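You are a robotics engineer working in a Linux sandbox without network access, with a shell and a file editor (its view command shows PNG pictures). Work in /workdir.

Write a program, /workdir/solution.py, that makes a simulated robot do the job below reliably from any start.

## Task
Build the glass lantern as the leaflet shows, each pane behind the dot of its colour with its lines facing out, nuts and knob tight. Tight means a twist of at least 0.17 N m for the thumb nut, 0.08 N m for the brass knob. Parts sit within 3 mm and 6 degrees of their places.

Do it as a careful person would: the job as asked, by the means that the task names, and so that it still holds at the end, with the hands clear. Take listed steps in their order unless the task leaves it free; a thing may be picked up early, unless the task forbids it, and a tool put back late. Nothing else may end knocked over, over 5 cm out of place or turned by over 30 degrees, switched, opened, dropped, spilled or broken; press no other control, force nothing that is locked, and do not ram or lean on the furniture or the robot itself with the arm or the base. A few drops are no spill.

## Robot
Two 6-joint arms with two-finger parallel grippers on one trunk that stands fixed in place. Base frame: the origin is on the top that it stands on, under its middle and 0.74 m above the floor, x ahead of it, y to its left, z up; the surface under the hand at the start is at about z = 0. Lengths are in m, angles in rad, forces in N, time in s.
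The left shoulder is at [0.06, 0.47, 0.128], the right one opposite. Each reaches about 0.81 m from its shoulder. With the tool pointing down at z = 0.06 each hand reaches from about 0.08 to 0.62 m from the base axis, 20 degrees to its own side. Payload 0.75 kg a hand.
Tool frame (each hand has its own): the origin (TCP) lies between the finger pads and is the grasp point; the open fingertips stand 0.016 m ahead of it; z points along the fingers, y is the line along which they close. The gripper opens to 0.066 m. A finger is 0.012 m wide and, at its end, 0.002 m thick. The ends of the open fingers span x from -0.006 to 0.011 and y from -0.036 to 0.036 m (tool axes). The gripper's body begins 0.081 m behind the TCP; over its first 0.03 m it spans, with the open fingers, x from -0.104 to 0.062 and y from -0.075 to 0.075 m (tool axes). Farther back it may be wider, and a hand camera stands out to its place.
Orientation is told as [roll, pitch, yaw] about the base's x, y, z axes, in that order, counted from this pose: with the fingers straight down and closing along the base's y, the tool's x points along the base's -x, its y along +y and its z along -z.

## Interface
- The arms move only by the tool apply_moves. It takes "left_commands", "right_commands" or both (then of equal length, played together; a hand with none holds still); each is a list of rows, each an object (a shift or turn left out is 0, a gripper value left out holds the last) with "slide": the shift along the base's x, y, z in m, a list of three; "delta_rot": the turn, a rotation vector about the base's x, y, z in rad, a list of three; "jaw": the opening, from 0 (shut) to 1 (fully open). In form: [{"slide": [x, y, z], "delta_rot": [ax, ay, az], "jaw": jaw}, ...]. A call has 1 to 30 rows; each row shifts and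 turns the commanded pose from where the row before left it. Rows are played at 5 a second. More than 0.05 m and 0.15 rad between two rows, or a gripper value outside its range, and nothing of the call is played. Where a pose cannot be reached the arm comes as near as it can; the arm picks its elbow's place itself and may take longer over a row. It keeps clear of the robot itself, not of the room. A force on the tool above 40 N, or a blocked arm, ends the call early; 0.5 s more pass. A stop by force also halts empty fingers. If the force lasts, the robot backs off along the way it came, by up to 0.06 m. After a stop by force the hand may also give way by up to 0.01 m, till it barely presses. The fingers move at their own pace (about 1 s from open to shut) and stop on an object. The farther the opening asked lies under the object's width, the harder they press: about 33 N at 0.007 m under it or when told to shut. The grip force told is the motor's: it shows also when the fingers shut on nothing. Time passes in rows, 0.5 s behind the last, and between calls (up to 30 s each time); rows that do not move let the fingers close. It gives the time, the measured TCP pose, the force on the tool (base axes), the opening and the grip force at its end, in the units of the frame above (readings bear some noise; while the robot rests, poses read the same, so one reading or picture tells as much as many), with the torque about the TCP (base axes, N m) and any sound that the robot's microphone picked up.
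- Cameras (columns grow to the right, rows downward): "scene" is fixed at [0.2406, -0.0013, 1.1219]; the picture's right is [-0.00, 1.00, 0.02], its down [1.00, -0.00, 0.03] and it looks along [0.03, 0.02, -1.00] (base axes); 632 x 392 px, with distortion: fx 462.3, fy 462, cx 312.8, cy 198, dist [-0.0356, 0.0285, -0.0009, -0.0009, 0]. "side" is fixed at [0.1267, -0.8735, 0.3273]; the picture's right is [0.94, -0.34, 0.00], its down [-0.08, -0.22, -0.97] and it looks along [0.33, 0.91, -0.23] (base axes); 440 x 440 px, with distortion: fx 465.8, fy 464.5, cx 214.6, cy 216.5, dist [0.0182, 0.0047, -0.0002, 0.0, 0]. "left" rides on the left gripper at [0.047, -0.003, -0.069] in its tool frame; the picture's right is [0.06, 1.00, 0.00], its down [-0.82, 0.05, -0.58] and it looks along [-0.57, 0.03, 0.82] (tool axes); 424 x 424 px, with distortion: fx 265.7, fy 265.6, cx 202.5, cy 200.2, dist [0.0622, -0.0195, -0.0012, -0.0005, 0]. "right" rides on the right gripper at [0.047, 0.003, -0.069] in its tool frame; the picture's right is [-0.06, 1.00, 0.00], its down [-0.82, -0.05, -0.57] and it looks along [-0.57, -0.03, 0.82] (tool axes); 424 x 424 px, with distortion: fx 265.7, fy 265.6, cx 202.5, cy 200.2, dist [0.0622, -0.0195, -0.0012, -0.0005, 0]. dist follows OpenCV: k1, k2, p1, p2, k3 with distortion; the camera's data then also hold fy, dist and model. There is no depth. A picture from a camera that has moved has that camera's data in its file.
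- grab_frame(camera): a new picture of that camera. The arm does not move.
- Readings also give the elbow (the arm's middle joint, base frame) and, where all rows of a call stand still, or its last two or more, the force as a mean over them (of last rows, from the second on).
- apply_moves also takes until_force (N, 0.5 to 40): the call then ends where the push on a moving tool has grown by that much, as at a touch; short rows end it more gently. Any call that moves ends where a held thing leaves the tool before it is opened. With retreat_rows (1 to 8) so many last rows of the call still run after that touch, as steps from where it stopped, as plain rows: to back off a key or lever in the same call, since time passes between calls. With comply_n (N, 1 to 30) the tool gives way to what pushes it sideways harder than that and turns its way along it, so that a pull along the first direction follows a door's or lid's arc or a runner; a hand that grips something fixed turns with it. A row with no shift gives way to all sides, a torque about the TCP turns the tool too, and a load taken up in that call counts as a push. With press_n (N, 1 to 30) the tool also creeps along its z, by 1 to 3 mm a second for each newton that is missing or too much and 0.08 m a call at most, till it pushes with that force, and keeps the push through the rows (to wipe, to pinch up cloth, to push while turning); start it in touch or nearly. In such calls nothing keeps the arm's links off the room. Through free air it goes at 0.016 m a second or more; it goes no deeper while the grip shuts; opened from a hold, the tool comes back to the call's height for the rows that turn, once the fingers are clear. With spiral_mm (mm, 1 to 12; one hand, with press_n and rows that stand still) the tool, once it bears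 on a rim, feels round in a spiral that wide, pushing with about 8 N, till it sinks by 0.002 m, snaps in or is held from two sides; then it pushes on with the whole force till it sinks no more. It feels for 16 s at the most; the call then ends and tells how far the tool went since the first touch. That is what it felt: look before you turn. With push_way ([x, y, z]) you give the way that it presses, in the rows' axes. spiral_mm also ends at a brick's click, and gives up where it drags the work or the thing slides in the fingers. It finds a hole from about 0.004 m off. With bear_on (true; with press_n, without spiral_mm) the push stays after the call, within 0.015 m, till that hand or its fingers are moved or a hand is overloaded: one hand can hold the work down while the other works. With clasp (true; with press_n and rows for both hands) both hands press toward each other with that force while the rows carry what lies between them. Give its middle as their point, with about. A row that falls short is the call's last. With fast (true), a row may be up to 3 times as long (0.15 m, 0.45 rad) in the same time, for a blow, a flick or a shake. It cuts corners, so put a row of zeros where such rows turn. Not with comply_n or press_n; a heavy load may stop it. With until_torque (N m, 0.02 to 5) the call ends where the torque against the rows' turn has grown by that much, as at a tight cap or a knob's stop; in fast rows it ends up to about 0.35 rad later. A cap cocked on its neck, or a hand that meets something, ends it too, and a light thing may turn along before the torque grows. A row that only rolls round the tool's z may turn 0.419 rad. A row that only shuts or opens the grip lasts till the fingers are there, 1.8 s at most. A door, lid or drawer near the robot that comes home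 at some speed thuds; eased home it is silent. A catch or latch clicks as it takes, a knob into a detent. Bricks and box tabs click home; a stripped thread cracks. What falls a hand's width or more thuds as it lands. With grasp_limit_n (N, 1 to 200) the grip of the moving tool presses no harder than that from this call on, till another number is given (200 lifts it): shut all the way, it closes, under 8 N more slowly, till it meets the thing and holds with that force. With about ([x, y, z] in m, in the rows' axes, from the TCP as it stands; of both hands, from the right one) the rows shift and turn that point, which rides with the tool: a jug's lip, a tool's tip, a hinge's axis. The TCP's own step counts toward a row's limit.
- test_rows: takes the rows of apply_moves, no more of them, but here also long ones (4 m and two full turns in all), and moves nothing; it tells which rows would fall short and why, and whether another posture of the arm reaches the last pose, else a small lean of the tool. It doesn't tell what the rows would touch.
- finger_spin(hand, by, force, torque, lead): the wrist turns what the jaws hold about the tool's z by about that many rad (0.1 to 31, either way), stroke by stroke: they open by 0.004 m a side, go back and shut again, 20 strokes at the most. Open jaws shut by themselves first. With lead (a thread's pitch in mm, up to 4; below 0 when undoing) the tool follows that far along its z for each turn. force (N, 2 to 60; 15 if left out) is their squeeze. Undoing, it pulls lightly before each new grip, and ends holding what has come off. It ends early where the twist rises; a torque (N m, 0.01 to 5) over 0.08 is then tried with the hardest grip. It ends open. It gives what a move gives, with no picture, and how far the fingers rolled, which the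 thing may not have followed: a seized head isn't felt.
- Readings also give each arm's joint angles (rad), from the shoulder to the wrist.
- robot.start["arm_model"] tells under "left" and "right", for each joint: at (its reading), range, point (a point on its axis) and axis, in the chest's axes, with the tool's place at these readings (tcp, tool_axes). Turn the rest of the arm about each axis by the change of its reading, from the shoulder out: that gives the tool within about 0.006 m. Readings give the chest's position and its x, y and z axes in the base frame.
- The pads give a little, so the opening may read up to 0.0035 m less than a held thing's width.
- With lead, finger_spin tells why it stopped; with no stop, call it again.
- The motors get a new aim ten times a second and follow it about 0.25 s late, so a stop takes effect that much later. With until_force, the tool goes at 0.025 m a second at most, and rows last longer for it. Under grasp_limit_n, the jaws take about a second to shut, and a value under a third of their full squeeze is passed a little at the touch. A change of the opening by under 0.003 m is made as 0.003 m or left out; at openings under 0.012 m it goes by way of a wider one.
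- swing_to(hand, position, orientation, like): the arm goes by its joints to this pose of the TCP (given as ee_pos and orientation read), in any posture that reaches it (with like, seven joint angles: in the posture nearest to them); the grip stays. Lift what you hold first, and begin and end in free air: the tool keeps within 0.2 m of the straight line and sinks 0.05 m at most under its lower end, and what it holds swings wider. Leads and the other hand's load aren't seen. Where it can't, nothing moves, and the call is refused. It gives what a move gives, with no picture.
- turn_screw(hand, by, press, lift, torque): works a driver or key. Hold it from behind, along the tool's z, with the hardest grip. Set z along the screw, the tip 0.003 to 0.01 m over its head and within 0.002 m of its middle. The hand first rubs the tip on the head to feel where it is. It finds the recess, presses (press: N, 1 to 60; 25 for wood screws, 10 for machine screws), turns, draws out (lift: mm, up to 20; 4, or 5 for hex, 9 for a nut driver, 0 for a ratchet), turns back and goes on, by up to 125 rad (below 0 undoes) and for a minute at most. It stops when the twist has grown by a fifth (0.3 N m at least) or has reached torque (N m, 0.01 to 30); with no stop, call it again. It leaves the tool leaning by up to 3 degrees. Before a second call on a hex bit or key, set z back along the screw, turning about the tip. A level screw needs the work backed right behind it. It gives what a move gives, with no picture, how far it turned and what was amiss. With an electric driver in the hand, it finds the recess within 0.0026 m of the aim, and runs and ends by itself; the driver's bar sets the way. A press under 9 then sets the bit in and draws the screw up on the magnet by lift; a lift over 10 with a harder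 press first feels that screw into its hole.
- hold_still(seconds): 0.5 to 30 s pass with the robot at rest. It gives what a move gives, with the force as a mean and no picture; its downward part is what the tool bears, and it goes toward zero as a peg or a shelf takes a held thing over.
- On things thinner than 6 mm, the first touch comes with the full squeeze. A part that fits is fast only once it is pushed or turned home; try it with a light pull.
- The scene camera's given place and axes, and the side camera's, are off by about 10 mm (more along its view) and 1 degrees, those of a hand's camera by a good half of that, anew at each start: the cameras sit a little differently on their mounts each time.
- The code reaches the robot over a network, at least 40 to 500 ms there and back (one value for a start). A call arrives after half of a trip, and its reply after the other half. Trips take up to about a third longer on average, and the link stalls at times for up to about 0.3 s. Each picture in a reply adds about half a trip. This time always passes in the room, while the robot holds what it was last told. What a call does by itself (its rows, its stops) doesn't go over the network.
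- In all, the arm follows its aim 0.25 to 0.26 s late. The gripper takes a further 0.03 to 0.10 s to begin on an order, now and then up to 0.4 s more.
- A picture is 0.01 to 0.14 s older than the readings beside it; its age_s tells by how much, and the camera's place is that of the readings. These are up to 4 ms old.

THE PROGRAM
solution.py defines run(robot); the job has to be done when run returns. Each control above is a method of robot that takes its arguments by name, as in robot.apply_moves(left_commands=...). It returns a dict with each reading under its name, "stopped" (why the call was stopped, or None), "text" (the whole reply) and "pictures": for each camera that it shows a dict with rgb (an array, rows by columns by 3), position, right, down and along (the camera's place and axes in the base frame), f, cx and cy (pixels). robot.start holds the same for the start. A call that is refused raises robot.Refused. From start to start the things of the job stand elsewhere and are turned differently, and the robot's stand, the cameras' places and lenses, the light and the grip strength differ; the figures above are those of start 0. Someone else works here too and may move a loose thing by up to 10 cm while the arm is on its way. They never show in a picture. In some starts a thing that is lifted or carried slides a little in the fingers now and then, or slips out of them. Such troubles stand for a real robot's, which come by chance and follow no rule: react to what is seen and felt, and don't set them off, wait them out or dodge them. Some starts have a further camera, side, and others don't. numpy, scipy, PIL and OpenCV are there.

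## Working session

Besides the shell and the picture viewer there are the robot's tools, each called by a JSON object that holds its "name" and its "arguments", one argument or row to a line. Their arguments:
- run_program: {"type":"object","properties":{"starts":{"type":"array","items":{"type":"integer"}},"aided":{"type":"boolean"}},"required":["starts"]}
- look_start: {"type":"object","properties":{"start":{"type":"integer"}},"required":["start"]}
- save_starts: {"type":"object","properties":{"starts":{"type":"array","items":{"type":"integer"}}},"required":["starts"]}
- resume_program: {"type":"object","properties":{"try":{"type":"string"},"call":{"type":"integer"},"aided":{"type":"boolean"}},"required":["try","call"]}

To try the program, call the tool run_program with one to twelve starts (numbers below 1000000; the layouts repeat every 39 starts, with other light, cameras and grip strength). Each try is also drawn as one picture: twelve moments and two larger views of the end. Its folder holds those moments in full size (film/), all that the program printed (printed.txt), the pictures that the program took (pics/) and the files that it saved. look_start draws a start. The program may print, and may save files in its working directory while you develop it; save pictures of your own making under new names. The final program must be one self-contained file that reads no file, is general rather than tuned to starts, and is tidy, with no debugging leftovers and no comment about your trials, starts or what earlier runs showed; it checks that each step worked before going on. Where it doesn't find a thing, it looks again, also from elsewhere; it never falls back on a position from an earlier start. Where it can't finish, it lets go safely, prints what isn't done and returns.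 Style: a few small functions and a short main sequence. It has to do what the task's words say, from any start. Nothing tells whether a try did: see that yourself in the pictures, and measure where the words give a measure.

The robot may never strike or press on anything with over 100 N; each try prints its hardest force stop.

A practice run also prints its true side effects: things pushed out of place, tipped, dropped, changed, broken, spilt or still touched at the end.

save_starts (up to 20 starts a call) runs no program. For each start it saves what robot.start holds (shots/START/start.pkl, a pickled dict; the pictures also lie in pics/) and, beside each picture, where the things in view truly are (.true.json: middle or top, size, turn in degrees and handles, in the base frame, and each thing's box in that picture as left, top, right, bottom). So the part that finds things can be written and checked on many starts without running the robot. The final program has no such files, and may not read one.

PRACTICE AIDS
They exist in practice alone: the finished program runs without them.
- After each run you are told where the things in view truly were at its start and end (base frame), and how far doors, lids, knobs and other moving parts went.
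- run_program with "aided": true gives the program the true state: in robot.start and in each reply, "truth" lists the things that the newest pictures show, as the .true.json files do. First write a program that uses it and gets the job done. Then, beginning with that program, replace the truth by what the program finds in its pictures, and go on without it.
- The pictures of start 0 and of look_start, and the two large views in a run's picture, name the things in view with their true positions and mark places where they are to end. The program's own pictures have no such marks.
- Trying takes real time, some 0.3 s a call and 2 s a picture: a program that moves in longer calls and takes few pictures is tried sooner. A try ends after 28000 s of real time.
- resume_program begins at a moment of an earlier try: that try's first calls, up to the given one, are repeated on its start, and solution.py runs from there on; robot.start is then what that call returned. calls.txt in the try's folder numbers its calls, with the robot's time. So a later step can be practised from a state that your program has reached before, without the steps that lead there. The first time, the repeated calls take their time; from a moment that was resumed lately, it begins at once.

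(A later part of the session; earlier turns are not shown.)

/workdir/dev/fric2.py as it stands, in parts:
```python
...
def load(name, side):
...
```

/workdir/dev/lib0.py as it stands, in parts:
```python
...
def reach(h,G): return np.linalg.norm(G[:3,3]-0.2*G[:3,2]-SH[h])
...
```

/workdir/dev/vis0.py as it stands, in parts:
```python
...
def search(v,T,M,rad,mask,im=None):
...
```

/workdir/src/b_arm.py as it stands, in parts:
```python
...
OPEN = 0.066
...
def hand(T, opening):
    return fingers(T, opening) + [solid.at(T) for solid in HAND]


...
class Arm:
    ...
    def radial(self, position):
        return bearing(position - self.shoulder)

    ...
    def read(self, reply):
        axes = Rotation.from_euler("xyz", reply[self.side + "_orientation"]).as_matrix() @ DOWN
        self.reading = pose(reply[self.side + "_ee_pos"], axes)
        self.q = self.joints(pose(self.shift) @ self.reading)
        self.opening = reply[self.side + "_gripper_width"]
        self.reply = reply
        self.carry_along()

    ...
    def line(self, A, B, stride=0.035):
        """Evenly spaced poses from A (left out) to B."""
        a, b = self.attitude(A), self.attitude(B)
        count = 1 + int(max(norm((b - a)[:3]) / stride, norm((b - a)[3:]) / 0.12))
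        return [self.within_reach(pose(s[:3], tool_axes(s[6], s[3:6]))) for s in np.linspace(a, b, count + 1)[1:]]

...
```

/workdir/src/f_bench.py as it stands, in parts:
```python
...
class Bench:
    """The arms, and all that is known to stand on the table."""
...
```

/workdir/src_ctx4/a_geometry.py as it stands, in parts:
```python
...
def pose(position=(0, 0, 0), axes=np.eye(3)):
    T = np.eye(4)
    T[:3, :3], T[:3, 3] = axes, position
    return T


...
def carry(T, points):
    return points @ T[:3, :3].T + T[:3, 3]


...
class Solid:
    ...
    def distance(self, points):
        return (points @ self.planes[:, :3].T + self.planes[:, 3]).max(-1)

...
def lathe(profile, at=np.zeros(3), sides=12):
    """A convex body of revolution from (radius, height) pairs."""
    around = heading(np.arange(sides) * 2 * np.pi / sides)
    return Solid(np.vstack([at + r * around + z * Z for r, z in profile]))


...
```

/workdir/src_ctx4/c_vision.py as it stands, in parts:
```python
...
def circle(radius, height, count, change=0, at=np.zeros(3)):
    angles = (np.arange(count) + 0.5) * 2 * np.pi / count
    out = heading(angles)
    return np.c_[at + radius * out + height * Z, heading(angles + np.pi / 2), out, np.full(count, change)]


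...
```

```bash
cd /workdir && cat src/j_build.py dev/hooks.py dev/dev.py dev/lab.py dev/x_reach.py build.sh tmp/skip.py
```

```text
# ---------------------------------------------------------------- building

Seat = collections.namedtuple("Seat", "name kind anchor local entry colour torque", defaults=(None, 0))
LEVER = {"pane": 0.029, "ring": ROD_CIRCLE, "post": 0.015}
PROBES = [np.zeros(3)] * 2 + [r * heading(a * np.pi / 2) for r in (1, 2) for a in (1, 3, 0, 2, 0.5, 2.5, 1.5, 3.5)]
PITCH = 0.002


def seats_of(dots):
    """The leaflet's steps after the first: which part goes where, and how far above its seat its guide begins."""
    eaves = BASE_TOP + POST_HEIGHT
    return ([Seat("cup", "cup", "base", pose(BASE_TOP * Z), 0.005), Seat("candle", "candle", "base", pose(0.0255 * Z), 0.0265)]
            + [Seat("post %d" % (k + 1), "post", "base", upright(RODS[k] + BASE_TOP * Z, (k + 3.5) * SIXTH), ROD_TOPS[k] - BASE_TOP)
               for k in range(6)]
            + [Seat(colour + " pane", "pane", "base", upright(PANE_CIRCLE * heading(k * SIXTH) + RAIL_TOP * Z, (k - 1.5) * SIXTH),
                    eaves - RAIL_TOP, colour) for k, colour in enumerate(dots)]
            + [Seat("top ring", "ring", "base", pose(eaves * Z), max(ROD_TOPS) - eaves)]
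            + [Seat("thumb nut %d" % (k // 2 + 1), "nut", "base", pose(RODS[k] + (eaves + RING_HEIGHT) * Z),
                    ROD_TOPS[k] - eaves - RING_HEIGHT, torque=0.26) for k in (1, 3, 5)]
            + [Seat("cap", "cap", "ring", pose(0.002 * Z), 0.006), Seat("knob", "knob", "cap", pose(0.0376 * Z), 0.007, torque=0.14)])


def locate(bench, seat, view=None):
    """Where a seat is, corrected by a view if one is given."""
    anchor = bench.seated(seat.anchor)[0]
    if view:
        see_lantern(bench, view)
        if anchor.kind == "cap":
            see_standing(bench, view, anchor)
    return anchor.pose @ seat.local


def fetch(bench, seat):
    """Takes the part for a seat, by way of a place on the table if no one arm can do it. Gives the arm and the seat."""
    def best_way(parts):
        ways = [plan(bench, part, locate(bench, seat), seat.entry + 0.012, seat.torque > 0) for part in parts]
        return min(ways, key=lambda way: way.cost)

    parts = [part for part in bench.loose(seat.kind) if part.colour == seat.colour]
    if not parts:
        raise Trouble("no %s was found" % seat.kind)
    way = best_way(parts)
    if not way.arm and not HANDLING[seat.kind].turns:
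        owner = min(bench.arms, key=lambda arm: apart(pose(arm.shoulder), locate(bench, seat)))
        part = min(parts, key=lambda part: apart(pose(owner.shoulder), part.pose))
        shift_part(bench, part, lambda spots: sum(weight * (norm((spots - arm.shoulder)[:, :2], axis=1) - 0.555).clip(0)
                                                  for arm in bench.arms for weight in [30 if arm is owner else 5]),
                   lambda spot: best_way([Part(part.kind, spot)]).arm)
        way = best_way([part])
    if not way.arm:
        raise Trouble("no arm can bring the %s to its place" % seat.kind)
    seat = seat._replace(local=seat.local @ inv(locate(bench, seat)) @ way.seat)
    if bench.watcher is not way.arm:
        travel(bench, way.arm, way.arm.within_reach(lifted(way.seat @ way.hold, seat.entry + 0.04)), opening=OPEN)
        see_lantern(bench, snap(way.arm), 0.008)
        bench.watcher = way.arm
    take(bench, way)
    return way.arm, seat


def hover(bench, arm, seat):
    travel(bench, arm, carrying(arm, locate(bench, seat), seat.entry + 0.025, seat.entry))
    view = snap(arm)
    see_held(bench, view, arm)
    locate(bench, seat, view)


def line_up(bench, arm, seat, probe):
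    """Brings the held part just over the mouth of its guide, till the picture shows it there. Gives its height."""
    part, play = arm.held, HANDLING[seat.kind].play
    probe = pose(1.4 * play * probe)
    for attempt in range(12):
        goals = [carrying(arm, locate(bench, seat) @ probe, seat.entry + height, seat.entry) for height in (0.012, 0.004)]
        arm.go(*goals, stride=0.004, learn=0.45)
        view = snap(arm)
        see_held(bench, view, arm)
        shift, turn = offset_of(part, locate(bench, seat, view) @ probe)
        miss = norm(shift[:2] * ([0.6, 1] if seat.kind == "pane" else 1)) + 0.5 * abs(turn) * LEVER.get(seat.kind, 0)
        if miss < play * (1 + attempt / 8):
            break
    return shift[2]


def height_held(bench, arm, seat):
    see_held(bench, snap(arm), arm)
    return offset_of(arm.held, locate(bench, seat))[0][2]


def insert(bench, arm, seat):
    """Finds the mouth of the guide with the held part, and lowers the part to its seat."""
    hover(bench, arm, seat)
    for probe in PROBES:
        sink(arm, line_up(bench, arm, seat, probe) - seat.entry + 0.009)
        height = height_held(bench, arm, seat)
        if height < seat.entry - 0.0035:
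            break
    else:
        raise Trouble("the %s does not go in" % seat.name)
    for extra in (0.002, 0.006, 0.012):
        heights = np.linspace(height - 0.003, -extra, 4 + int(abs(height) / 0.005))
        arm.follow([carrying(arm, locate(bench, seat), h, seat.entry) for h in heights], learn=0)
        height = height_held(bench, arm, seat)
        if height < 0.0015:
            return


def stroke_for(bench, arm, T):
    """The turn about the upright that winds the wrist back from a pose, and the free stroke from there."""
    angles = np.linspace(-2.7, 2.7, 37) - (arm.joints(T) - arm.offsets)[5]
    free = [gap(hand(T @ upright(0 * Z, angle), 0.04), bench.fixtures) > 0.012 for angle in angles]
    runs = [[angle for angle, _ in run] for clear, run in itertools.groupby(zip(angles, free), lambda x: x[1]) if clear]
    if not runs:
        raise Trouble("the hand has no room to turn")
    longest = max(runs, key=len)
    return -longest[0], longest[-1] - longest[0]


def twist(arm, start, centre, angles, **options):
    """Turns the held part clockwise from a pose, following its thread down with a light push."""
    path = [lifted(turned_about(start, centre, -angle * Z), -0.002 - PITCH * angle / (2 * np.pi)) for angle in angles]
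    return arm.follow(path, learn=0, **options)


def tighten(arm, centre, torque):
    """Turns on in small steps till the twist is reached; tells whether it was."""
    start = arm.tcp
    for angle in np.arange(1, 16) * 0.015:
        twist(arm, start, centre, [angle] * 2)
        if arm.reply[arm.side + "_wrist_torque"][2] > torque:
            arm.follow([arm.tcp], learn=0)
            return True
    return False


def screw_on(bench, arm, seat):
    """Sets the held part on its thread, and turns it stroke by stroke till it is tight."""
    part = arm.held
    back, stroke = stroke_for(bench, arm, carrying(arm, locate(bench, seat), 0, 0))
    seat = seat._replace(local=seat.local @ upright(0 * Z, back))
    hold = hold_of(seat.kind, bearing((inv(arm.grip)[:3, :3] @ DOWN)[:, 0]))
    hover(bench, arm, seat)
    sink(arm, line_up(bench, arm, seat, np.zeros(3)) - seat.entry + 0.004)
    for _ in range(int(2 * np.pi * 0.016 / PITCH / stroke)):
        centre = locate(bench, seat)[:3, 3]
        if not twist(arm, arm.tcp, centre, np.arange(0.1, stroke, 0.1), until_torque=0.6 * seat.torque):
            if tighten(arm, centre, seat.torque):
                return
        see_held(bench, snap(arm), arm)
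        let_go(arm)
        part.pose = pose(part.pose[:3, 3], locate(bench, seat)[:3, :3])
        arm.go(lifted(part.pose @ hold, 0.004))
        view = snap(arm)
        locate(bench, seat, view)
        see_standing(bench, view, part)
        close_in(bench, arm, part, hold, (0, 0, 0))
    raise Trouble("the %s does not get tight" % seat.name)


def install(bench, seat):
    """Brings a part to its seat, lets go, and checks that it sits there."""
    arm, seat = fetch(bench, seat)
    part = arm.held
    (screw_on if seat.torque else insert)(bench, arm, seat)
    let_go(arm)
    rise(arm, 0.045)
    part.pose, part.seated = locate(bench, seat), True
    view = snap(arm)
    locate(bench, seat, view)
    share = see_standing(bench, view, part)
    shift, turn = offset_of(part, locate(bench, seat))
    print("RESULT", seat.name, (shift * 1e3).round(1), "%.1f deg, share %.2f" % (np.degrees(turn), share))
    if seat.kind != "cap":
        part.pose = locate(bench, seat)


def persist(bench, step, *arguments):
    """Tries a step, and after a mishap looks over the table and tries again."""
    for attempt in range(3):
        try:
            return step(bench, *arguments)
        except Trouble as trouble:
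            print("Trouble:", trouble)
            if any(arm.held for arm in bench.arms) or attempt == 2:
                raise
            for arm in bench.arms:
                if arm.tcp[2, 3] < 0.2:
                    arm.jaws(min(OPEN, arm.opening + 0.02))
                    rise(arm, 0.2 - arm.tcp[2, 3])
            if bench.dots:
                take_stock(bench)


def run(robot):
    bench = Bench(robot)
    persist(bench, place_base)
    for seat in seats_of(bench.dots):
        persist(bench, install, seat)
    for arm in bench.arms:
        park(bench, arm)


# ================================================================ DEV
import pickle, base64, traceback, time, copy, zlib
np.set_printoptions(precision=4, suppress=True, linewidth=170)
LOG = []; REPLIES = []; CALLS = [0]
MM = np.array([1e3, 1e3, 1e3, 57.3, 57.3, 57.3])


class Proxy:
    def __init__(s, robot):
        s._r = robot; s.start = robot.start; s.Refused = robot.Refused

    def __getattr__(s, name):
        if name.startswith('__'): raise AttributeError(name)
        f = getattr(s._r, name)

        def call(**kw):
            r = f(**kw); CALLS[0] += 1
            q = dict(r); q['pictures'] = {k: dict(p, rgb=cv2.imencode('.png', p['rgb'])[1]) for k, p in (r.get('pictures') or {}).items()}
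            REPLIES.append((CALLS[0], name, kw, q))
            if r.get('stopped'): print('  [%d] STOP' % CALLS[0], name, r['stopped'])
            return r
        return call


def note(kind, **kw):
    LOG.append(dict(kind=kind, call=CALLS[0], **kw))


def dump(robot):
    pickle.dump(dict(log=LOG, replies=REPLIES, start=dict(robot.start)), open('log.pkl', 'wb'))


def truth(robot, word):
    return [(np.array(t['centre']), np.radians(t['yaw']), t['name']) for t in robot.start['truth'] if word in t['name']]


class _P(pickle.Pickler):
    def persistent_id(s, o):
        if isinstance(o, Proxy): return 'robot'
        if isinstance(o, type) and o.__name__ in ('Arm', 'Part', 'View', 'Bench', 'Solid', 'Shape') and globals().get(o.__name__) is o: return 'class ' + o.__name__
        if isinstance(o, np.ndarray) and o.size > 20000: return 'none'
        return None


def checkpoint(name, state):
    import io
    f = io.BytesIO(); _P(f).dump(state); note('checkpoint', name=name, blob=zlib.compress(f.getvalue()))
    print('== checkpoint', name, 'call', CALLS[0])


def restore(robot, blob):
    import io
    u = pickle.Unpickler(io.BytesIO(zlib.decompress(blob)))
    u.persistent_load = lambda k: robot if k == 'robot' else None if k == 'none' else globals()[k[6:]]
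    return u.load()


import sys as _sys
_run, _snap, _refit, _line_up, _plan, _spot, _read_table, _twist, _lane, _pull, _install, _shift, _study = run, snap, refit, line_up, plan, spot_base, read_table, twist, lane_for, pull_base, install, shift_part, study_base
SKIP = globals().get('SKIP', ())


def err(G, T):
    return (np.r_[T[:3, 3] - G[:3, 3], six_of(T @ inv(G))[3:]] * MM).round(1)


def force(a):
    return np.round(a.reply[a.side + '_ft_force'], 1)


def snap(arm):
    v = _snap(arm); note('view', tag=_sys._getframe(1).f_code.co_name, side=arm.side, q=arm.q, pose=v.pose, tcp=arm.tcp, opening=arm.opening); v.entry = LOG[-1]
    return v


def refit(bench, view, part, *a, **k):
    T, share = _refit(bench, view, part, *a, **k); tag = _sys._getframe(1).f_code.co_name[4:] + '/' + _sys._getframe(2).f_code.co_name
    n = len(outline_in(view, part.shape, T, solids_of(p for p in bench.parts if p is not part))[0])
    note('fit', tag=tag, what=part.kind, T0=part.pose, T=T, share=share, n=n, view=view.entry, args=a, parts=[(p.kind, p.pose) for p in bench.parts if p is not part])
    print('  %d fit %s %s %.2f n%d' % (CALLS[0], tag, part.kind, share, n), *err(part.pose, T))
    return T, share


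def spot_base(view, guess):
    T, share, H = _spot(view, guess); print('  %d spot %.2f' % (CALLS[0], share), *err(guess, T), 'at', T[:2, 3].round(3))
    note('fit', tag='spot', what='base', T0=guess, T=T, share=share, n=0, view=view.entry, parts=[])
    return T, share, H


def study_base(bench):
    _study(bench); print('%d STUDIED' % CALLS[0], bench.base.pose[:2, 3], bench.dots)


def read_table(bench, survey):
    t = time.time()
    note('survey', views=[v.entry for v in survey.views], seated=[(p.kind, p.pose, p.colour) for p in bench.parts if p.seated])
    _read_table(bench, survey)
    LOG[-1]['found'] = [(p.kind, p.pose, p.colour) for p in bench.parts if not p.seated]
    print('%d STOCK' % CALLS[0], {k: len(bench.loose(k)) + len(bench.seated(k)) - l.count for k, l in LOOKS.items() if len(bench.loose(k)) + len(bench.seated(k)) != l.count} or 'complete', '%.0fs' % (time.time() - t),
          *['%s(%d,%d,%d)' % (p.kind, *p.pose[:3, 3] * 1e3) for p in bench.parts if not p.seated and p.kind not in ('post', 'pane')])


def line_up(bench, arm, seat, probe):
    h = _line_up(bench, arm, seat, probe); S = locate(bench, seat); s, t = offset_of(arm.held, S)
    print('  %d LINED probe' % CALLS[0], probe[:2].round(1), 'off', ((s - Z * seat.entry) * 1e3).round(2), 'turn %.1f' % np.degrees(t), 'tilt', err(S, arm.held.pose)[3:5], force(arm))
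    return h


def plan(bench, part, *a):
    t = time.time(); w = _plan(bench, part, *a)
    if w.arm: print('  %d plan %s %s %s cost %.2f lean %.2f q5 %.2f -> %.2f  (%.1fs)' % (CALLS[0], part.kind, part.colour or '', w.arm.side, w.cost, w.hold[2, 0], w.arm.joints(part.pose @ w.hold)[5], w.arm.joints(w.seat @ w.hold)[5], time.time() - t))
    else: print('  no plan', part.kind)
    return w


def twist(arm, start, centre, angles, **k):
    q = arm.q; ok = _twist(arm, start, centre, angles, **k)
    print('  %d twist %.3f did %.3f' % (CALLS[0], angles[-1], -six_of(arm.tcp @ inv(start))[5] if angles[-1] < 1 else arm.q[5] - q[5]), 'tcp', ((arm.tcp[:3, 3] - centre) * 1e3).round(1), 'torque', arm.reply[arm.side + '_wrist_torque'], force(arm), arm.opening)
    return ok


def lane_for(bench):
    l = _lane(bench); print('%d LANE' % CALLS[0], l[0, :2].round(3), l[10, :2].round(3), l[-1, :2].round(3), 'over %.3f -> %.3f' % (overreach(bench, l[0]), overreach(bench, l[-1])), 'room %.3f' % (bench.room(l, *[p for p in bench.parts if p.pose[2, 3] < .006]).min() - BASE_RADIUS))
    return l


def shift_part(bench, part, *a):
    p = part.pose[:2, 3].copy(); _shift(bench, part, *a); print('%d SHIFTED' % CALLS[0], part.kind, p.round(3), part.pose[:2, 3].round(3))


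def install(bench, seat):
    if seat.kind in SKIP: return
    print('%d ----' % CALLS[0], seat.name); _install(bench, seat)


def run(robot):
    robot = Proxy(robot)
    try: _run(robot)
    except Exception: traceback.print_exc(file=_sys.stdout, limit=-4)
    dump(robot)
    print(' ' * 1500)
import pickle, glob, numpy as np, cv2, sys
import solution as s
from solution import *
from tools import *
np.set_printoptions(precision=4, suppress=True, linewidth=170)
MM = np.array([1e3, 1e3, 1e3, 57.3, 57.3, 57.3])
class Run:
    def __init__(r, d):
        G = pickle.load(open(glob.glob(f'runs/{d}*/log.pkl')[0] if not d.endswith('.pkl') else d, 'rb')) if 'start' not in d else pickle.load(open(f'runs/{d}/log.pkl','rb'))
        r.log = G['log']; r.start = G['start']; r.replies = {n: (name, kw, q) for n, name, kw, q in G['replies']}
    def picture(r, call):
        p = dict(list(r.replies[call][2]['pictures'].values())[0]); p['rgb'] = cv2.imdecode(p['rgb'], 1); return p
    def notes(r, kind, **kw): return [e for e in r.log if e['kind'] == kind and all(e.get(k) == v for k, v in kw.items())]
def canvas(v, sc=2, gamma=.7):
    return cv2.resize((255 * (v.image[..., ::-1].clip(0,255) / 255.) ** gamma).astype(np.uint8), None, fx=sc, fy=sc, interpolation=cv2.INTER_CUBIC)
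def dots(im, uv, sc=2, col=(0, 255, 0), r=.9):
    for p in uv:
        if np.all(np.abs(p) < 2000): cv2.circle(im, tuple(int(x) for x in ((p + .5) * sc - .5) * 16), int(16*r), col, -1, cv2.LINE_AA, 4)
    return im
def overlay(v, shape, T, sc=2, im=None, col=(0,255,0)):
    return dots(canvas(v, sc) if im is None else im, outline_in(v, shape, T)[1], sc, col)
def zoom(v, centre, half, size=400, gamma=.7, marks=()):
    c = v.project(np.array(centre)); k = size / (2 * half)
    A = np.array([[k, 0, size / 2 - k * c[0]], [0, k, size / 2 - k * c[1]]])
    im = cv2.warpAffine((255 * (v.image[..., ::-1].clip(0,255) / 255.) ** gamma).astype(np.uint8), A, (size, size), flags=cv2.INTER_CUBIC)
    for uv, col in zip(marks, [(0,255,0),(255,0,255),(255,255,0)]):
        for p in uv @ A[:, :2].T + A[:, 2]:
            if np.all(np.abs(p) < 2000): cv2.circle(im, tuple(int(x) for x in p * 16), 18, col, -1, cv2.LINE_AA, 4)
    return im
def Vw(r,e):
    v=View(r.picture(e['call']));v.pose=e['pose'];v.blinds=fingers(e['tcp'],e['opening']);return v
def showfits(r,F,size=300,cols=5,out='tmp/m1.png',half=None):
    ims=[];labs=[]
    for f in F:
        v=Vw(r,f['view']);p=Part(f['what'],f['T']);o=solids_of([Part(*x) for x in f['parts']]);uv=outline_in(v,p.shape,p.pose,o)[1]
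        al=outline_in(v,p.shape,p.pose)[1] if len(uv)<3 else uv
        lo,hi=(al.min(0),al.max(0)) if len(al) else (np.zeros(2),np.ones(2)*424);c=(lo+hi)/2;P=v.pose[:3,3]+v.rays(c[None])[0]*.1
        ims.append(zoom(v,P,half or max((hi-lo).max()*.62,25),size,marks=[uv]));labs.append('%d %s %s'%(f['call'],f['tag'],f['what']))
    montage(ims,out,cols,labels=labs)
def survey_views(r):
    cal=r.notes('cal')[0]
    class R: start=r.start
    b=Bench(R)
    for a,(o,m,br) in zip(b.arms,cal['cal']): a.offsets,a.mount,a.bracket=o,m,br
    b.base=Part('base',cal['base']); b.parts.append(b.base)
    V={}
    for e in r.notes('view'):
        v=View(r.picture(e['call'])); a=b.arms[e['side']=='right']; v.told=v.pose; v.arm=a; v.raw=e['pose']
        tcp=a.forward(a.joints(v.told@inv(a.bracket))+a.offsets); v.pose=tcp@a.mount; v.blinds=fingers(tcp,e['opening']); v.call=e['call']
        V.setdefault(e['tag'],[]).append(v)
    return b,V


def run(robot):
    robot = Proxy(robot); bench = Bench(robot); rng = np.random.default_rng(1); out = []
    for arm in bench.arms:
        arm.go(*route(bench, arm, park_pose(arm)))
    for arm in bench.arms:
        inward = -np.sign(arm.shoulder[1])
        for k in range(330):
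            az = inward * rng.uniform(-.4, 1.7); d = rng.uniform(.11, .2); z = rng.choice([.02, .035, .06, .11])
            roll = rng.uniform(-2.8, 2.8); lean = rng.choice([0, 0, -.12, -.24, -.36, -.48, .12])
            T = pose(arm.shoulder * [1, 1, 0] + d * heading(az) + z * Z, tool_axes(az + roll, tipping(az, lean)))
            if not arm.reaches(T): continue
            far = pose((.3 - d) * heading(az) + .1 * Z) @ T
            C = arm.forward(arm.aim); rows = []
            mid = arm.line(C, far); mid = mid[len(mid) // 2]
            for G in (mid, far, pose((.3 - d) * heading(az)) @ T, T):
                rows.append({'slide': list(G[:3, 3] - C[:3, 3]), 'delta_rot': list(six_of(G @ inv(C))[3:])}); C = G
            r = robot.test_rows(**{arm.side + '_commands': rows})
            out.append((arm.side, T, r['text'], d, z, roll, lean))
            if k < 4: print(d, z, roll, lean, r['text'])
    pickle.dump(out, open('reach.pkl', 'wb'))
#!/bin/bash
# usage: build.sh [dev files...]   (no argument: the final program)
cd /workdir; cat src/*.py "$@" > solution.py; python3 -m py_compile solution.py && wc -l solution.py
SKIP=('pane','cup','candle')
```

```bash
cd /workdir && cat py; cat > tmp/a.py <<'E'
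import pickle,collections,re,numpy as np
o=pickle.load(open('runs/025_start4/reach.pkl','rb'))
print(len(o))
c=collections.Counter(re.sub(r'[-\d.]+','#',x[2])[:260] for x in o)
for k,v in c.most_common(20): print(v,k)
E
./py tmp/a.py
```

```text
#!/bin/bash
cd /workdir; rm -f tmp/m1.png; PYTHONPATH=$PYTHONPATH:/workdir python3 "$@"
660
408 every row is in reach
87 left hand would fall short: row # (row #: the arm would meet the robot's body; short by # m and # rad; no clear posture reaches the last pose from here)
79 right hand would fall short: row # (row #: the arm would meet the robot's body; short by # m and # rad; no clear posture reaches the last pose from here)
49 right hand would fall short: row # (row #: the arm would meet the robot's body; short by # m and # rad; no clear posture reaches the last pose from here; it does with the tool turned by [#, #, #] rad about the base axes)
35 left hand would fall short: row # (row #: the arm would meet the robot's body; short by # m and # rad; no clear posture reaches the last pose from here; it does with the tool turned by [#, #, #] rad about the base axes)
1 left hand would fall short: row # (row #: the arm would meet the robot's body; short by # m and # rad; another posture of the arm reaches the last pose)
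1 right hand would fall short: row # (row #: the arm would meet the robot's body; short by # m and # rad; another posture of the arm reaches the last pose)
```

```bash
cd /workdir && cat > tmp/a.py <<'E'
import pickle,collections,re,numpy as np
from dev.lab import *
o=pickle.load(open('runs/025_start4/reach.pkl','rb'))
st=pickle.load(open('shots/4/start.pkl','rb'))
class R: start=st
b=Bench(R)
rows=[]
for side,T,text,d,z,roll,lean in o:
    a=b.arms[side=='right']
    m=re.search(r'short by ([\d.]+) m and ([\d.]+)',text); rown=re.search(r'row (\d+)',text)
    az=a.radial(T[:3,3])*(-np.sign(a.shoulder[1]))
    rows.append((d,z,roll*(-np.sign(a.shoulder[1])),lean,az,float(m.group(1)) if m else 0,int(rown.group(1)) if m else 0, side=='right'))
rows=np.array(rows)
print(collections.Counter(rows[:,6]))
for z in (.02,.035,.06,.11):
  for lean in (.12,0,-.12,-.24,-.36,-.48):
    r=rows[(rows[:,1]==z)&(rows[:,3]==lean)]
    r=r[np.argsort(r[:,0])]
    print(z,lean,' '.join('%d%s'%(x[0]*1e3,'' if x[6]==0 else '*') for x in r))
E
./py tmp/a.py
```

```text
Counter({np.float64(0.0): 408, np.float64(4.0): 251, np.float64(3.0): 1})
0.02 0.12 111* 111* 113* 116* 123* 129* 133* 134* 138* 139* 143* 148* 151* 156* 170* 176* 178* 179* 180* 190 199
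0.02 0 112* 113* 113* 113* 116* 117* 120* 124* 124* 125* 126* 127* 129* 131* 134* 134* 137 137* 142* 142* 142* 143* 146* 147* 148* 150* 150 152* 159* 160 162* 165* 166* 169 170 171 172 173 175 177 178 182 185 188 192 192 193 195 196 196
0.02 -0.12 118* 118* 119* 124* 128* 129* 131* 136 137* 138* 142* 149* 155* 171 171 172 179 180 184 187 188 188 189 190 197
0.02 -0.24 110* 112* 114* 119* 119* 128* 131* 133* 135* 137* 139* 146* 147* 149 151* 155* 168 170 177 179 181 181 182 183 195 199
0.02 -0.36 112* 115* 117* 132* 135* 138* 139* 143 145* 147* 149 150* 151* 163 168 175 178 182 183 185 186 188 191 196 197 197
0.02 -0.48 114* 121* 122* 131* 142 152 152* 162 164 170 173 176 179 191 193 195 196 197
0.035 0.12 111* 131* 134* 137* 143* 155* 161 163* 165* 169 175 176* 176 179* 182* 184 186 192 194 196
0.035 0 110* 111* 112* 115* 116* 116* 117* 121* 123* 125* 126* 126* 129* 129* 130* 131* 134* 135* 139* 145 146* 150* 152* 155* 156* 156* 157* 160* 165* 166* 166 168* 169 171 174 177 177 178 179 179 179 180 182 182 187 188 190 190 191 194 196 199
0.035 -0.12 111* 117* 118* 119* 121* 122* 122* 123* 129* 133 140* 142* 142* 143 144 149* 154* 165 168 177 178 184 187 188 193 197 198
0.035 -0.24 110* 113* 113* 115* 117* 119* 121* 121* 122* 124* 127* 127* 129* 130* 130* 133* 134* 135* 143* 153 156 159 161 166 167 171 175 176 181 183 189 189 190 197 197
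0.035 -0.36 114* 126* 147 154 156 169 171 179 184 195 196 198 199
0.035 -0.48 123* 141* 141* 143* 146 148 149* 156 161 161 167 180 189 192 196 197
0.06 0.12 121* 122* 123* 124* 127* 130* 131* 135* 138 141* 143* 147* 150* 152 154* 161* 162 164 166 166 169 174 177 182 183 187
0.06 0 110* 110* 112* 113* 117* 118* 118* 119* 123* 124* 125* 125* 129* 132* 135* 136* 138* 139* 146 146* 149* 151* 151 152 153* 154* 154 163* 164 175 177 181 182 183 186 187 193 199
0.06 -0.12 113* 115* 118* 118* 121* 124* 124* 126* 128 128* 132* 136* 138 139* 152 156 157 157* 160 170 172 176 176
0.06 -0.24 111* 113* 116* 116* 121* 127* 128* 131* 147* 148* 155 155 163 166 167 176 185 190 194 196
0.06 -0.36 114* 115* 116* 118* 118* 119* 121* 138* 139 140* 142* 145* 148 152 159 180 184 193 195 197 198 199
0.06 -0.48 110* 113* 121* 132* 138* 139 142 143 144 150 152 153 156* 160 160 162 166 171 173 175 175 185 195 196 198 198
0.11 0.12 112 112 112* 116 118 119 120 125 132 133 140 148 148 149 153 171 173 175 183 185 187 190 192
0.11 0 112 113 114 114 116 120 124 124 126 127 128 130 132 132 133 137 137 138 138 139 140 141 143 143 145 146 151 151 152 158 160 163 164 166 167 167 167 170 172 174 176 179 179 180 180 180 181 184 186 186 191 192 193 195 195 196 197 199
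0.11 -0.12 110 117 119 126 129 132 133 134 143 144 145 153 166 166 174 180 181 181 189 193 198 198
0.11 -0.24 119 123 140 141 142 144 148 151 157 163 167 182 182 185 189 190 191 194
0.11 -0.36 110 110 123 124 124 136 138 149 151 152 153 155 160 162 163 166 170 182 184 186 186 187 189 192 192 196
0.11 -0.48 110 112 114 115 124 126 127 128 128 130 136 138 156 160 160 163 163 164 169 174 176 177 177 179 182 188 189 192 193
```

```bash
cd /workdir && cat >> tmp/a.py <<'E'
ims=[]
for z in (.02,.035,.06):
    im=np.full((600,500,3),255,np.uint8)
    for (side,T,text,d,zz,roll,lean),r in zip(o,rows):
        if zz!=z: continue
        a=b.arms[side=='right'];p=(T[:3,3]-a.shoulder)[:2]*[1,-np.sign(a.shoulder[1])]
        u,v=int(100+p[0]*1800),int(150+p[1]*1800)
        col=(0,0,255) if r[6] else (0,160,0)
        cv2.circle(im,(u,v),4 if lean==0 else 2,col,-1)
        x=T[:2,0]*[1,-np.sign(a.shoulder[1])]
        cv2.line(im,(u,v),(int(u-x[0]*14),int(v-x[1]*14)),col,1)
    cv2.circle(im,(100,150),int(.105*1800),(0,0,0),1)
    ims.append(im)
cv2.imwrite('tmp/m1.png',np.hstack(ims))
E
./py tmp/a.py >/dev/null
```

```text
(no output)
```

View /workdir/tmp/m1.png

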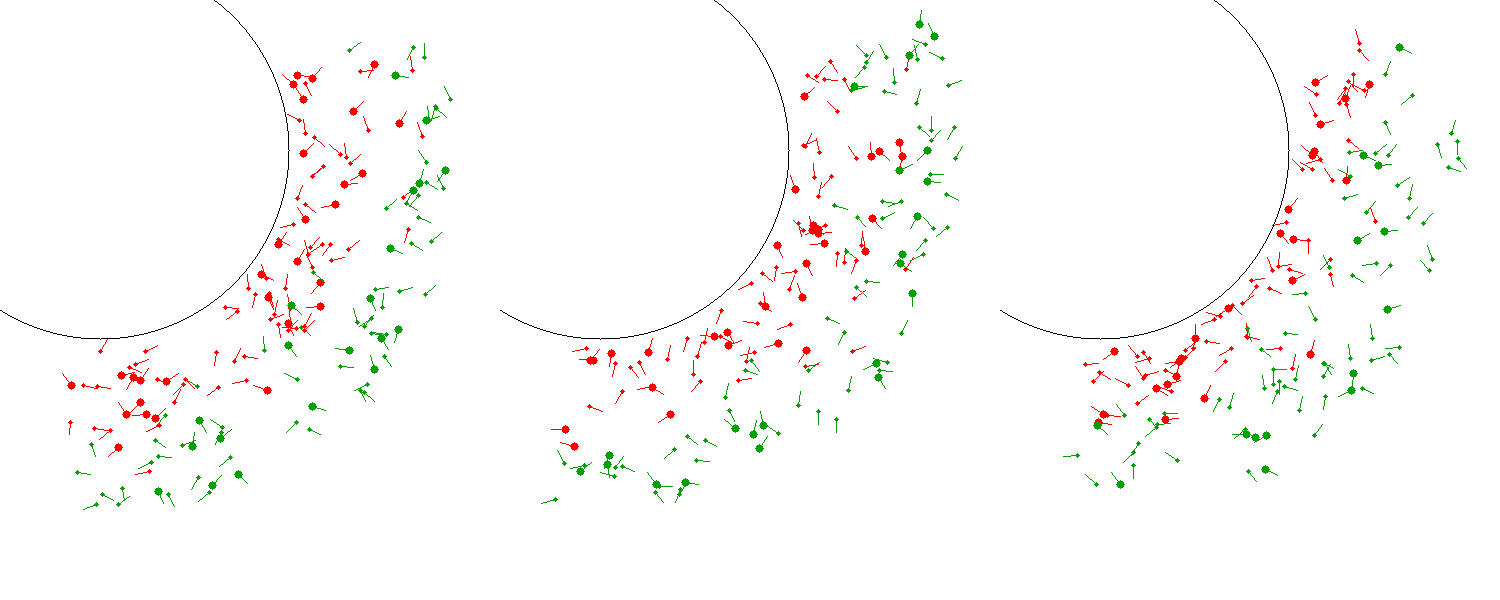

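```bash
cd /workdir && cat > tmp/a.py <<'E'
import pickle,collections,re,numpy as np
from dev.lab import *
from scipy.optimize import minimize
o=pickle.load(open('runs/025_start4/reach.pkl','rb'))
st=pickle.load(open('shots/4/start.pkl','rb'))
class R: start=st
b=Bench(R)
Ts=[];bad=[];short=[]
for side,T,text,d,z,roll,lean in o:
    a=b.arms[side=='right']
    m=re.search(r'short by ([\d.]+) m and ([\d.]+)',text)
    Ts.append(pose(-a.shoulder*[1,1,0])@T);bad.append(bool(m));short.append(float(m.group(1)) if m else 0)
Ts=np.array(Ts);bad=np.array(bad);short=np.array(short)
print(np.percentile(short[bad],[0,10,50,90,100]))
P=np.vstack([s_.points for s_ in hand(np.eye(4),OPEN)])
W=np.einsum('nij,pj->npi',Ts[:,:3,:3],P)+Ts[:,None,:3,3]
for h in (.06,.08,.1,.11,.12,.13,.14,.16):
  for rr in (0,.04,.08):
    dd=np.hypot((norm(W[...,:2],axis=2)-rr).clip(0),(W[...,2]-h).clip(0)).min(1)
    ths=np.linspace(0,.2,201);e=[((dd<t)!=bad).sum() for t in ths]
    print(h,rr,ths[np.argmin(e)],min(e),'all-bad below',dd[bad].max().round(3),'all good above',dd[~bad].min().round(3))
for x in o[:400]:
    if 'turned by' in x[2]: print(round(x[3],3),x[4],round(x[5],2),x[6],x[2][60:])
E
./py tmp/a.py | head -50
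```

```text
[0.003  0.0081 0.025  0.0519 0.083 ]
0.06 0 0.10300000000000001 74 all-bad below 0.135 all good above 0.078
0.06 0.04 0.067 61 all-bad below 0.099 all good above 0.043
0.06 0.08 0.031 24 all-bad below 0.06 all good above 0.026
0.08 0 0.095 82 all-bad below 0.129 all good above 0.069
0.08 0.04 0.062 81 all-bad below 0.091 all good above 0.034
0.08 0.08 0.026000000000000002 55 all-bad below 0.054 all good above 0.006
0.1 0 0.09 89 all-bad below 0.127 all good above 0.054
0.1 0.04 0.05 87 all-bad below 0.087 all good above 0.031
0.1 0.08 0.021 86 all-bad below 0.047 all good above 0.0
0.11 0 0.088 92 all-bad below 0.126 all good above 0.047
0.11 0.04 0.05 87 all-bad below 0.086 all good above 0.027
0.11 0.08 0.015 87 all-bad below 0.046 all good above 0.0
0.12 0 0.089 98 all-bad below 0.126 all good above 0.043
0.12 0.04 0.047 92 all-bad below 0.086 all good above 0.017
0.12 0.08 0.01 93 all-bad below 0.046 all good above 0.0
0.13 0 0.08700000000000001 105 all-bad below 0.126 all good above 0.04
0.13 0.04 0.048 97 all-bad below 0.086 all good above 0.007
0.13 0.08 0.009000000000000001 95 all-bad below 0.046 all good above 0.0
0.14 0 0.081 113 all-bad below 0.126 all good above 0.039
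0.14 0.04 0.048 103 all-bad below 0.086 all good above 0.0
0.14 0.08 0.008 97 all-bad below 0.046 all good above 0.0
0.16 0 0.076 125 all-bad below 0.126 all good above 0.032
0.16 0.04 0.036000000000000004 113 all-bad below 0.086 all good above 0.0
0.16 0.08 0.008 106 all-bad below 0.046 all good above 0.0
0.135 0.035 2.69 -0.24  the robot's body; short by 0.004 m and 0.0 rad; no clear posture reaches the last pose from here; it does with the tool turned by [0.017, 0.262, 0.052] rad about the base axes)
0.132 0.02 -2.39 0.0  the robot's body; short by 0.029 m and 0.0 rad; no clear posture reaches the last pose from here; it does with the tool turned by [0.524, -0.087, 0.0] rad about the base axes)
0.154 0.06 -2.06 0.0  the robot's body; short by 0.02 m and 0.0 rad; no clear posture reaches the last pose from here; it does with the tool turned by [0.122, 0.506, 0.0] rad about the base axes)
0.138 0.02 2.47 -0.12  the robot's body; short by 0.024 m and 0.0 rad; no clear posture reaches the last pose from here; it does with the tool turned by [0.279, 0.436, 0.0] rad about the base axes)
0.15 0.06 2.27 0.0  the robot's body; short by 0.006 m and 0.0 rad; no clear posture reaches the last pose from here; it does with the tool turned by [-0.087, 0.244, 0.0] rad about the base axes)
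0.133 0.06 2.59 0.0  the robot's body; short by 0.017 m and 0.0 rad; no clear posture reaches the last pose from here; it does with the tool turned by [0.122, 0.506, 0.0] rad about the base axes)
0.142 0.02 0.56 0.0  the robot's body; short by 0.025 m and 0.0 rad; no clear posture reaches the last pose from here; it does with the tool turned by [-0.349, 0.401, 0.0] rad about the base axes)
0.133 0.06 2.5 -0.12  the robot's body; short by 0.009 m and 0.0 rad; no clear posture reaches the last pose from here; it does with the tool turned by [0.175, 0.192, 0.0] rad about the base axes)
0.163 0.02 -2.51 0.0  the robot's body; short by 0.007 m and 0.0 rad; no clear posture reaches the last pose from here; it does with the tool turned by [0.244, -0.087, 0.0] rad about the base axes)
0.166 0.035 -1.44 0.0  the robot's body; short by 0.009 m and 0.0 rad; no clear posture reaches the last pose from here; it does with the tool turned by [-0.035, 0.262, 0.0] rad about the base axes)
0.152 0.035 -1.2 0.0  the robot's body; short by 0.015 m and 0.0 rad; no clear posture reaches the last pose from here; it does with the tool turned by [0.209, 0.157, 0.0] rad about the base axes)
0.156 0.035 -0.61 0.0  the robot's body; short by 0.012 m and 0.0 rad; no clear posture reaches the last pose from here; it does with the tool turned by [0.017, 0.262, 0.0] rad about the base axes)
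0.148 0.02 -2.69 0.0  the robot's body; short by 0.01 m and 0.0 rad; no clear posture reaches the last pose from here; it does with the tool turned by [0.14, -0.227, 0.0] rad about the base axes)
0.158 0.06 2.14 -0.12  the robot's body; short by 0.006 m and 0.0 rad; no clear posture reaches the last pose from here; it does with the tool turned by [-0.227, 0.122, 0.035] rad about the base axes)
0.155 0.035 -1.5 0.12  the robot's body; short by 0.028 m and 0.0 rad; no clear posture reaches the last pose from here; it does with the tool turned by [0.175, 0.489, 0.0] rad about the base axes)
0.13 0.02 -0.65 -0.12  the robot's body; short by 0.019 m and 0.0 rad; no clear posture reaches the last pose from here; it does with the tool turned by [0.419, 0.314, 0.017] rad about the base axes)
0.143 0.035 2.27 -0.24  the robot's body; short by 0.011 m and 0.0 rad; no clear posture reaches the last pose from here; it does with the tool turned by [0.07, 0.244, 0.035] rad about the base axes)
0.149 0.02 -1.61 0.0  the robot's body; short by 0.019 m and 0.0 rad; no clear posture reaches the last pose from here; it does with the tool turned by [0.524, 0.07, 0.0] rad about the base axes)
0.135 0.02 2.5 -0.36  the robot's body; short by 0.011 m and 0.0 rad; no clear posture reaches the last pose from here; it does with the tool turned by [-0.192, 0.471, 0.14] rad about the base axes)
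0.14 0.06 -2.18 -0.12  the robot's body; short by 0.014 m and 0.0 rad; no clear posture reaches the last pose from here; it does with the tool turned by [0.489, -0.157, -0.035] rad about the base axes)
0.146 0.02 2.38 -0.24  the robot's body; short by 0.006 m and 0.0 rad; no clear posture reaches the last pose from here; it does with the tool turned by [0.122, 0.227, 0.035] rad about the base axes)
0.168 0.035 -1.72 0.0  the robot's body; short by 0.004 m and 0.0 rad; no clear posture reaches the last pose from here; it does with the tool turned by [0.052, 0.262, 0.0] rad about the base axes)
0.162 0.06 2.16 0.12  the robot's body; short by 0.012 m and 0.0 rad; no clear posture reaches the last pose from here; it does with the tool turned by [0.07, 0.244, -0.017] rad about the base axes)
0.136 0.02 0.43 -0.24  the robot's body; short by 0.009 m and 0.0 rad; no clear posture reaches the last pose from here; it does with the tool turned by [0.192, 0.175, 0.035] rad about the base axes)
0.13 0.035 0.37 0.0  the robot's body; short by 0.016 m and 0.0 rad; no clear posture reaches the last pose from here; it does with the tool turned by [0.192, 0.192, 0.0] rad about the base axes)
```

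```bash
cd /workdir && cat > tmp/a2.py <<'E'
exec(open('tmp/a.py').read().split("for h in")[0])
res=[]
for h in (0,.02,.03,.04,.05,.06,.07):
  for rr in (.06,.07,.08,.09,.1,.11):
   for cx in (-.02,-.01,0,.01):
    dd=np.hypot((norm(W[...,:2]-[cx,0],axis=2)-rr).clip(0),(W[...,2]-h).clip(0)).min(1)
    ths=np.linspace(0,.2,201);e=[((dd<t)!=bad).sum() for t in ths]
    res.append((min(e),h,rr,cx,ths[np.argmin(e)],dd[bad].max().round(3),dd[~bad].min().round(3)))
for r in sorted(res)[:12]:print(r)
# convex solids in my own gap
for prof in ([(.12,0),(.12,.07),(.09,.1)],[(.115,0),(.115,.075),(.085,.1)],[(.11,0),(.11,.08),(.08,.1)],[(.105,0),(.105,.1)]):
    S=lathe(prof,sides=24)
    dd=np.array([S.distance(w).min() for w in W]);ths=np.linspace(-.03,.05,81);e=[((dd<t)!=bad).sum() for t in ths]
    print(prof,min(e),ths[np.argmin(e)],dd[bad].max().round(3),dd[~bad].min().round(3))
E
./py tmp/a2.py
```

```text
[0.003  0.0081 0.025  0.0519 0.083 ]
(np.int64(19), 0.06, 0.09, 0, np.float64(0.025), np.float64(0.05), np.float64(0.019))
(np.int64(19), 0.07, 0.09, 0.01, np.float64(0.016), np.float64(0.049), np.float64(0.01))
(np.int64(20), 0.07, 0.11, 0, np.float64(0.005), np.float64(0.03), np.float64(0.0))
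(np.int64(21), 0.05, 0.09, 0, np.float64(0.027), np.float64(0.05), np.float64(0.022))
(np.int64(21), 0.06, 0.1, 0, np.float64(0.015), np.float64(0.04), np.float64(0.01))
(np.int64(21), 0.06, 0.11, 0, np.float64(0.005), np.float64(0.03), np.float64(0.001))
(np.int64(22), 0.04, 0.07, 0, np.float64(0.049), np.float64(0.07), np.float64(0.044))
(np.int64(22), 0.04, 0.08, 0, np.float64(0.04), np.float64(0.06), np.float64(0.034))
(np.int64(22), 0.05, 0.1, 0, np.float64(0.017), np.float64(0.04), np.float64(0.012))
(np.int64(22), 0.06, 0.09, 0.01, np.float64(0.02), np.float64(0.049), np.float64(0.013))
(np.int64(22), 0.07, 0.1, 0, np.float64(0.011), np.float64(0.04), np.float64(0.007))
(np.int64(22), 0.07, 0.1, 0.01, np.float64(0.008), np.float64(0.039), np.float64(0.002))
[(0.12, 0), (0.12, 0.07), (0.09, 0.1)] 23 -0.008 0.021 -0.014
[(0.115, 0), (0.115, 0.075), (0.085, 0.1)] 28 -0.003999999999999997 0.026 -0.014
[(0.11, 0), (0.11, 0.08), (0.08, 0.1)] 28 0.0010000000000000009 0.031 -0.014
[(0.105, 0), (0.105, 0.1)] 56 -0.0009999999999999974 0.022 -0.014
```

```bash
cd /workdir && cat > tmp/a2.py <<'E'
exec(open('tmp/a.py').read().split("for h in")[0])
S=lathe([(.113,0),(.113,.07),(.09,.09)],sides=24)
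dd=np.array([S.distance(w).min() for w in W])
for i in np.argsort(-dd):
    if bad[i] and dd[i]>0:
        loc=carry(inv(Ts[i]),np.array([0,0,.07]))
        print(o[i][0],'gap %.3f short %.3f'%(dd[i],short[i]),'d %.3f z %.3f lean %.2f'%(o[i][3],o[i][4],o[i][6]),'axis in tool',loc.round(3),Ts[i][:2,3].round(3), o[i][2][60:100])
print([(round(dd[i],3)) for i in np.argsort(dd) if not bad[i] and dd[i]<0.001])
E
./py tmp/a2.py
```

```text
[0.003  0.0081 0.025  0.0519 0.083 ]
right gap 0.028 short 0.040 d 0.152 z 0.020 lean -0.48 axis in tool [ 0.158 -0.015  0.026] [-0.017  0.151] t the robot's body; short by 0.04 m and 
left gap 0.006 short 0.003 d 0.156 z 0.060 lean -0.48 axis in tool [0.018 0.142 0.063] [0.144 0.059]  the robot's body; short by 0.003 m and 
right gap 0.005 short 0.004 d 0.182 z 0.035 lean 0.12 axis in tool [ 0.043 -0.171 -0.057] [0.17  0.066] t the robot's body; short by 0.004 m and
right gap 0.005 short 0.005 d 0.163 z 0.060 lean 0.00 axis in tool [-0.073 -0.146 -0.01 ] [0.117 0.114] t the robot's body; short by 0.005 m and
left gap 0.004 short 0.006 d 0.158 z 0.060 lean -0.12 axis in tool [-0.085  0.133  0.009] [ 0.153 -0.04 ]  the robot's body; short by 0.006 m and 
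right gap 0.003 short 0.011 d 0.181 z 0.020 lean 0.12 axis in tool [ 0.015  0.173 -0.071] [0.028 0.179] t the robot's body; short by 0.011 m and
left gap 0.002 short 0.004 d 0.168 z 0.035 lean 0.00 axis in tool [-0.025 -0.166 -0.035] [ 0.168 -0.004]  the robot's body; short by 0.004 m and 
right gap 0.002 short 0.006 d 0.179 z 0.035 lean 0.12 axis in tool [ 0.099 -0.143 -0.056] [0.14  0.112] t the robot's body; short by 0.006 m and
right gap 0.002 short 0.005 d 0.146 z 0.060 lean -0.36 axis in tool [0.102 0.096 0.042] [0.128 0.069] t the robot's body; short by 0.005 m and
right gap 0.001 short 0.023 d 0.177 z 0.020 lean 0.12 axis in tool [ 0.     0.169 -0.071] [0.171 0.044] t the robot's body; short by 0.023 m and
right gap 0.001 short 0.021 d 0.179 z 0.020 lean 0.12 axis in tool [ 0.021 -0.17  -0.071] [ 0.173 -0.044] t the robot's body; short by 0.021 m and
left gap 0.001 short 0.009 d 0.166 z 0.035 lean 0.00 axis in tool [ 0.022 -0.165 -0.035] [0.166 0.004]  the robot's body; short by 0.009 m and 
left gap 0.000 short 0.022 d 0.113 z 0.110 lean 0.12 axis in tool [ 0.067 -0.095  0.026] [0.112 0.009]  the robot's body; short by 0.022 m and 
left gap 0.000 short 0.004 d 0.148 z 0.020 lean -0.36 axis in tool [-0.12  -0.1    0.005] [ 0.109 -0.099]  the robot's body; short by 0.004 m and 
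[np.float64(-0.004), np.float64(-0.004), np.float64(-0.003), np.float64(-0.002), np.float64(-0.002), np.float64(-0.001), np.float64(-0.001), np.float64(-0.001), np.float64(-0.001), np.float64(-0.001), np.float64(-0.0), np.float64(0.0), np.float64(0.0), np.float64(0.0), np.float64(0.0)]
```

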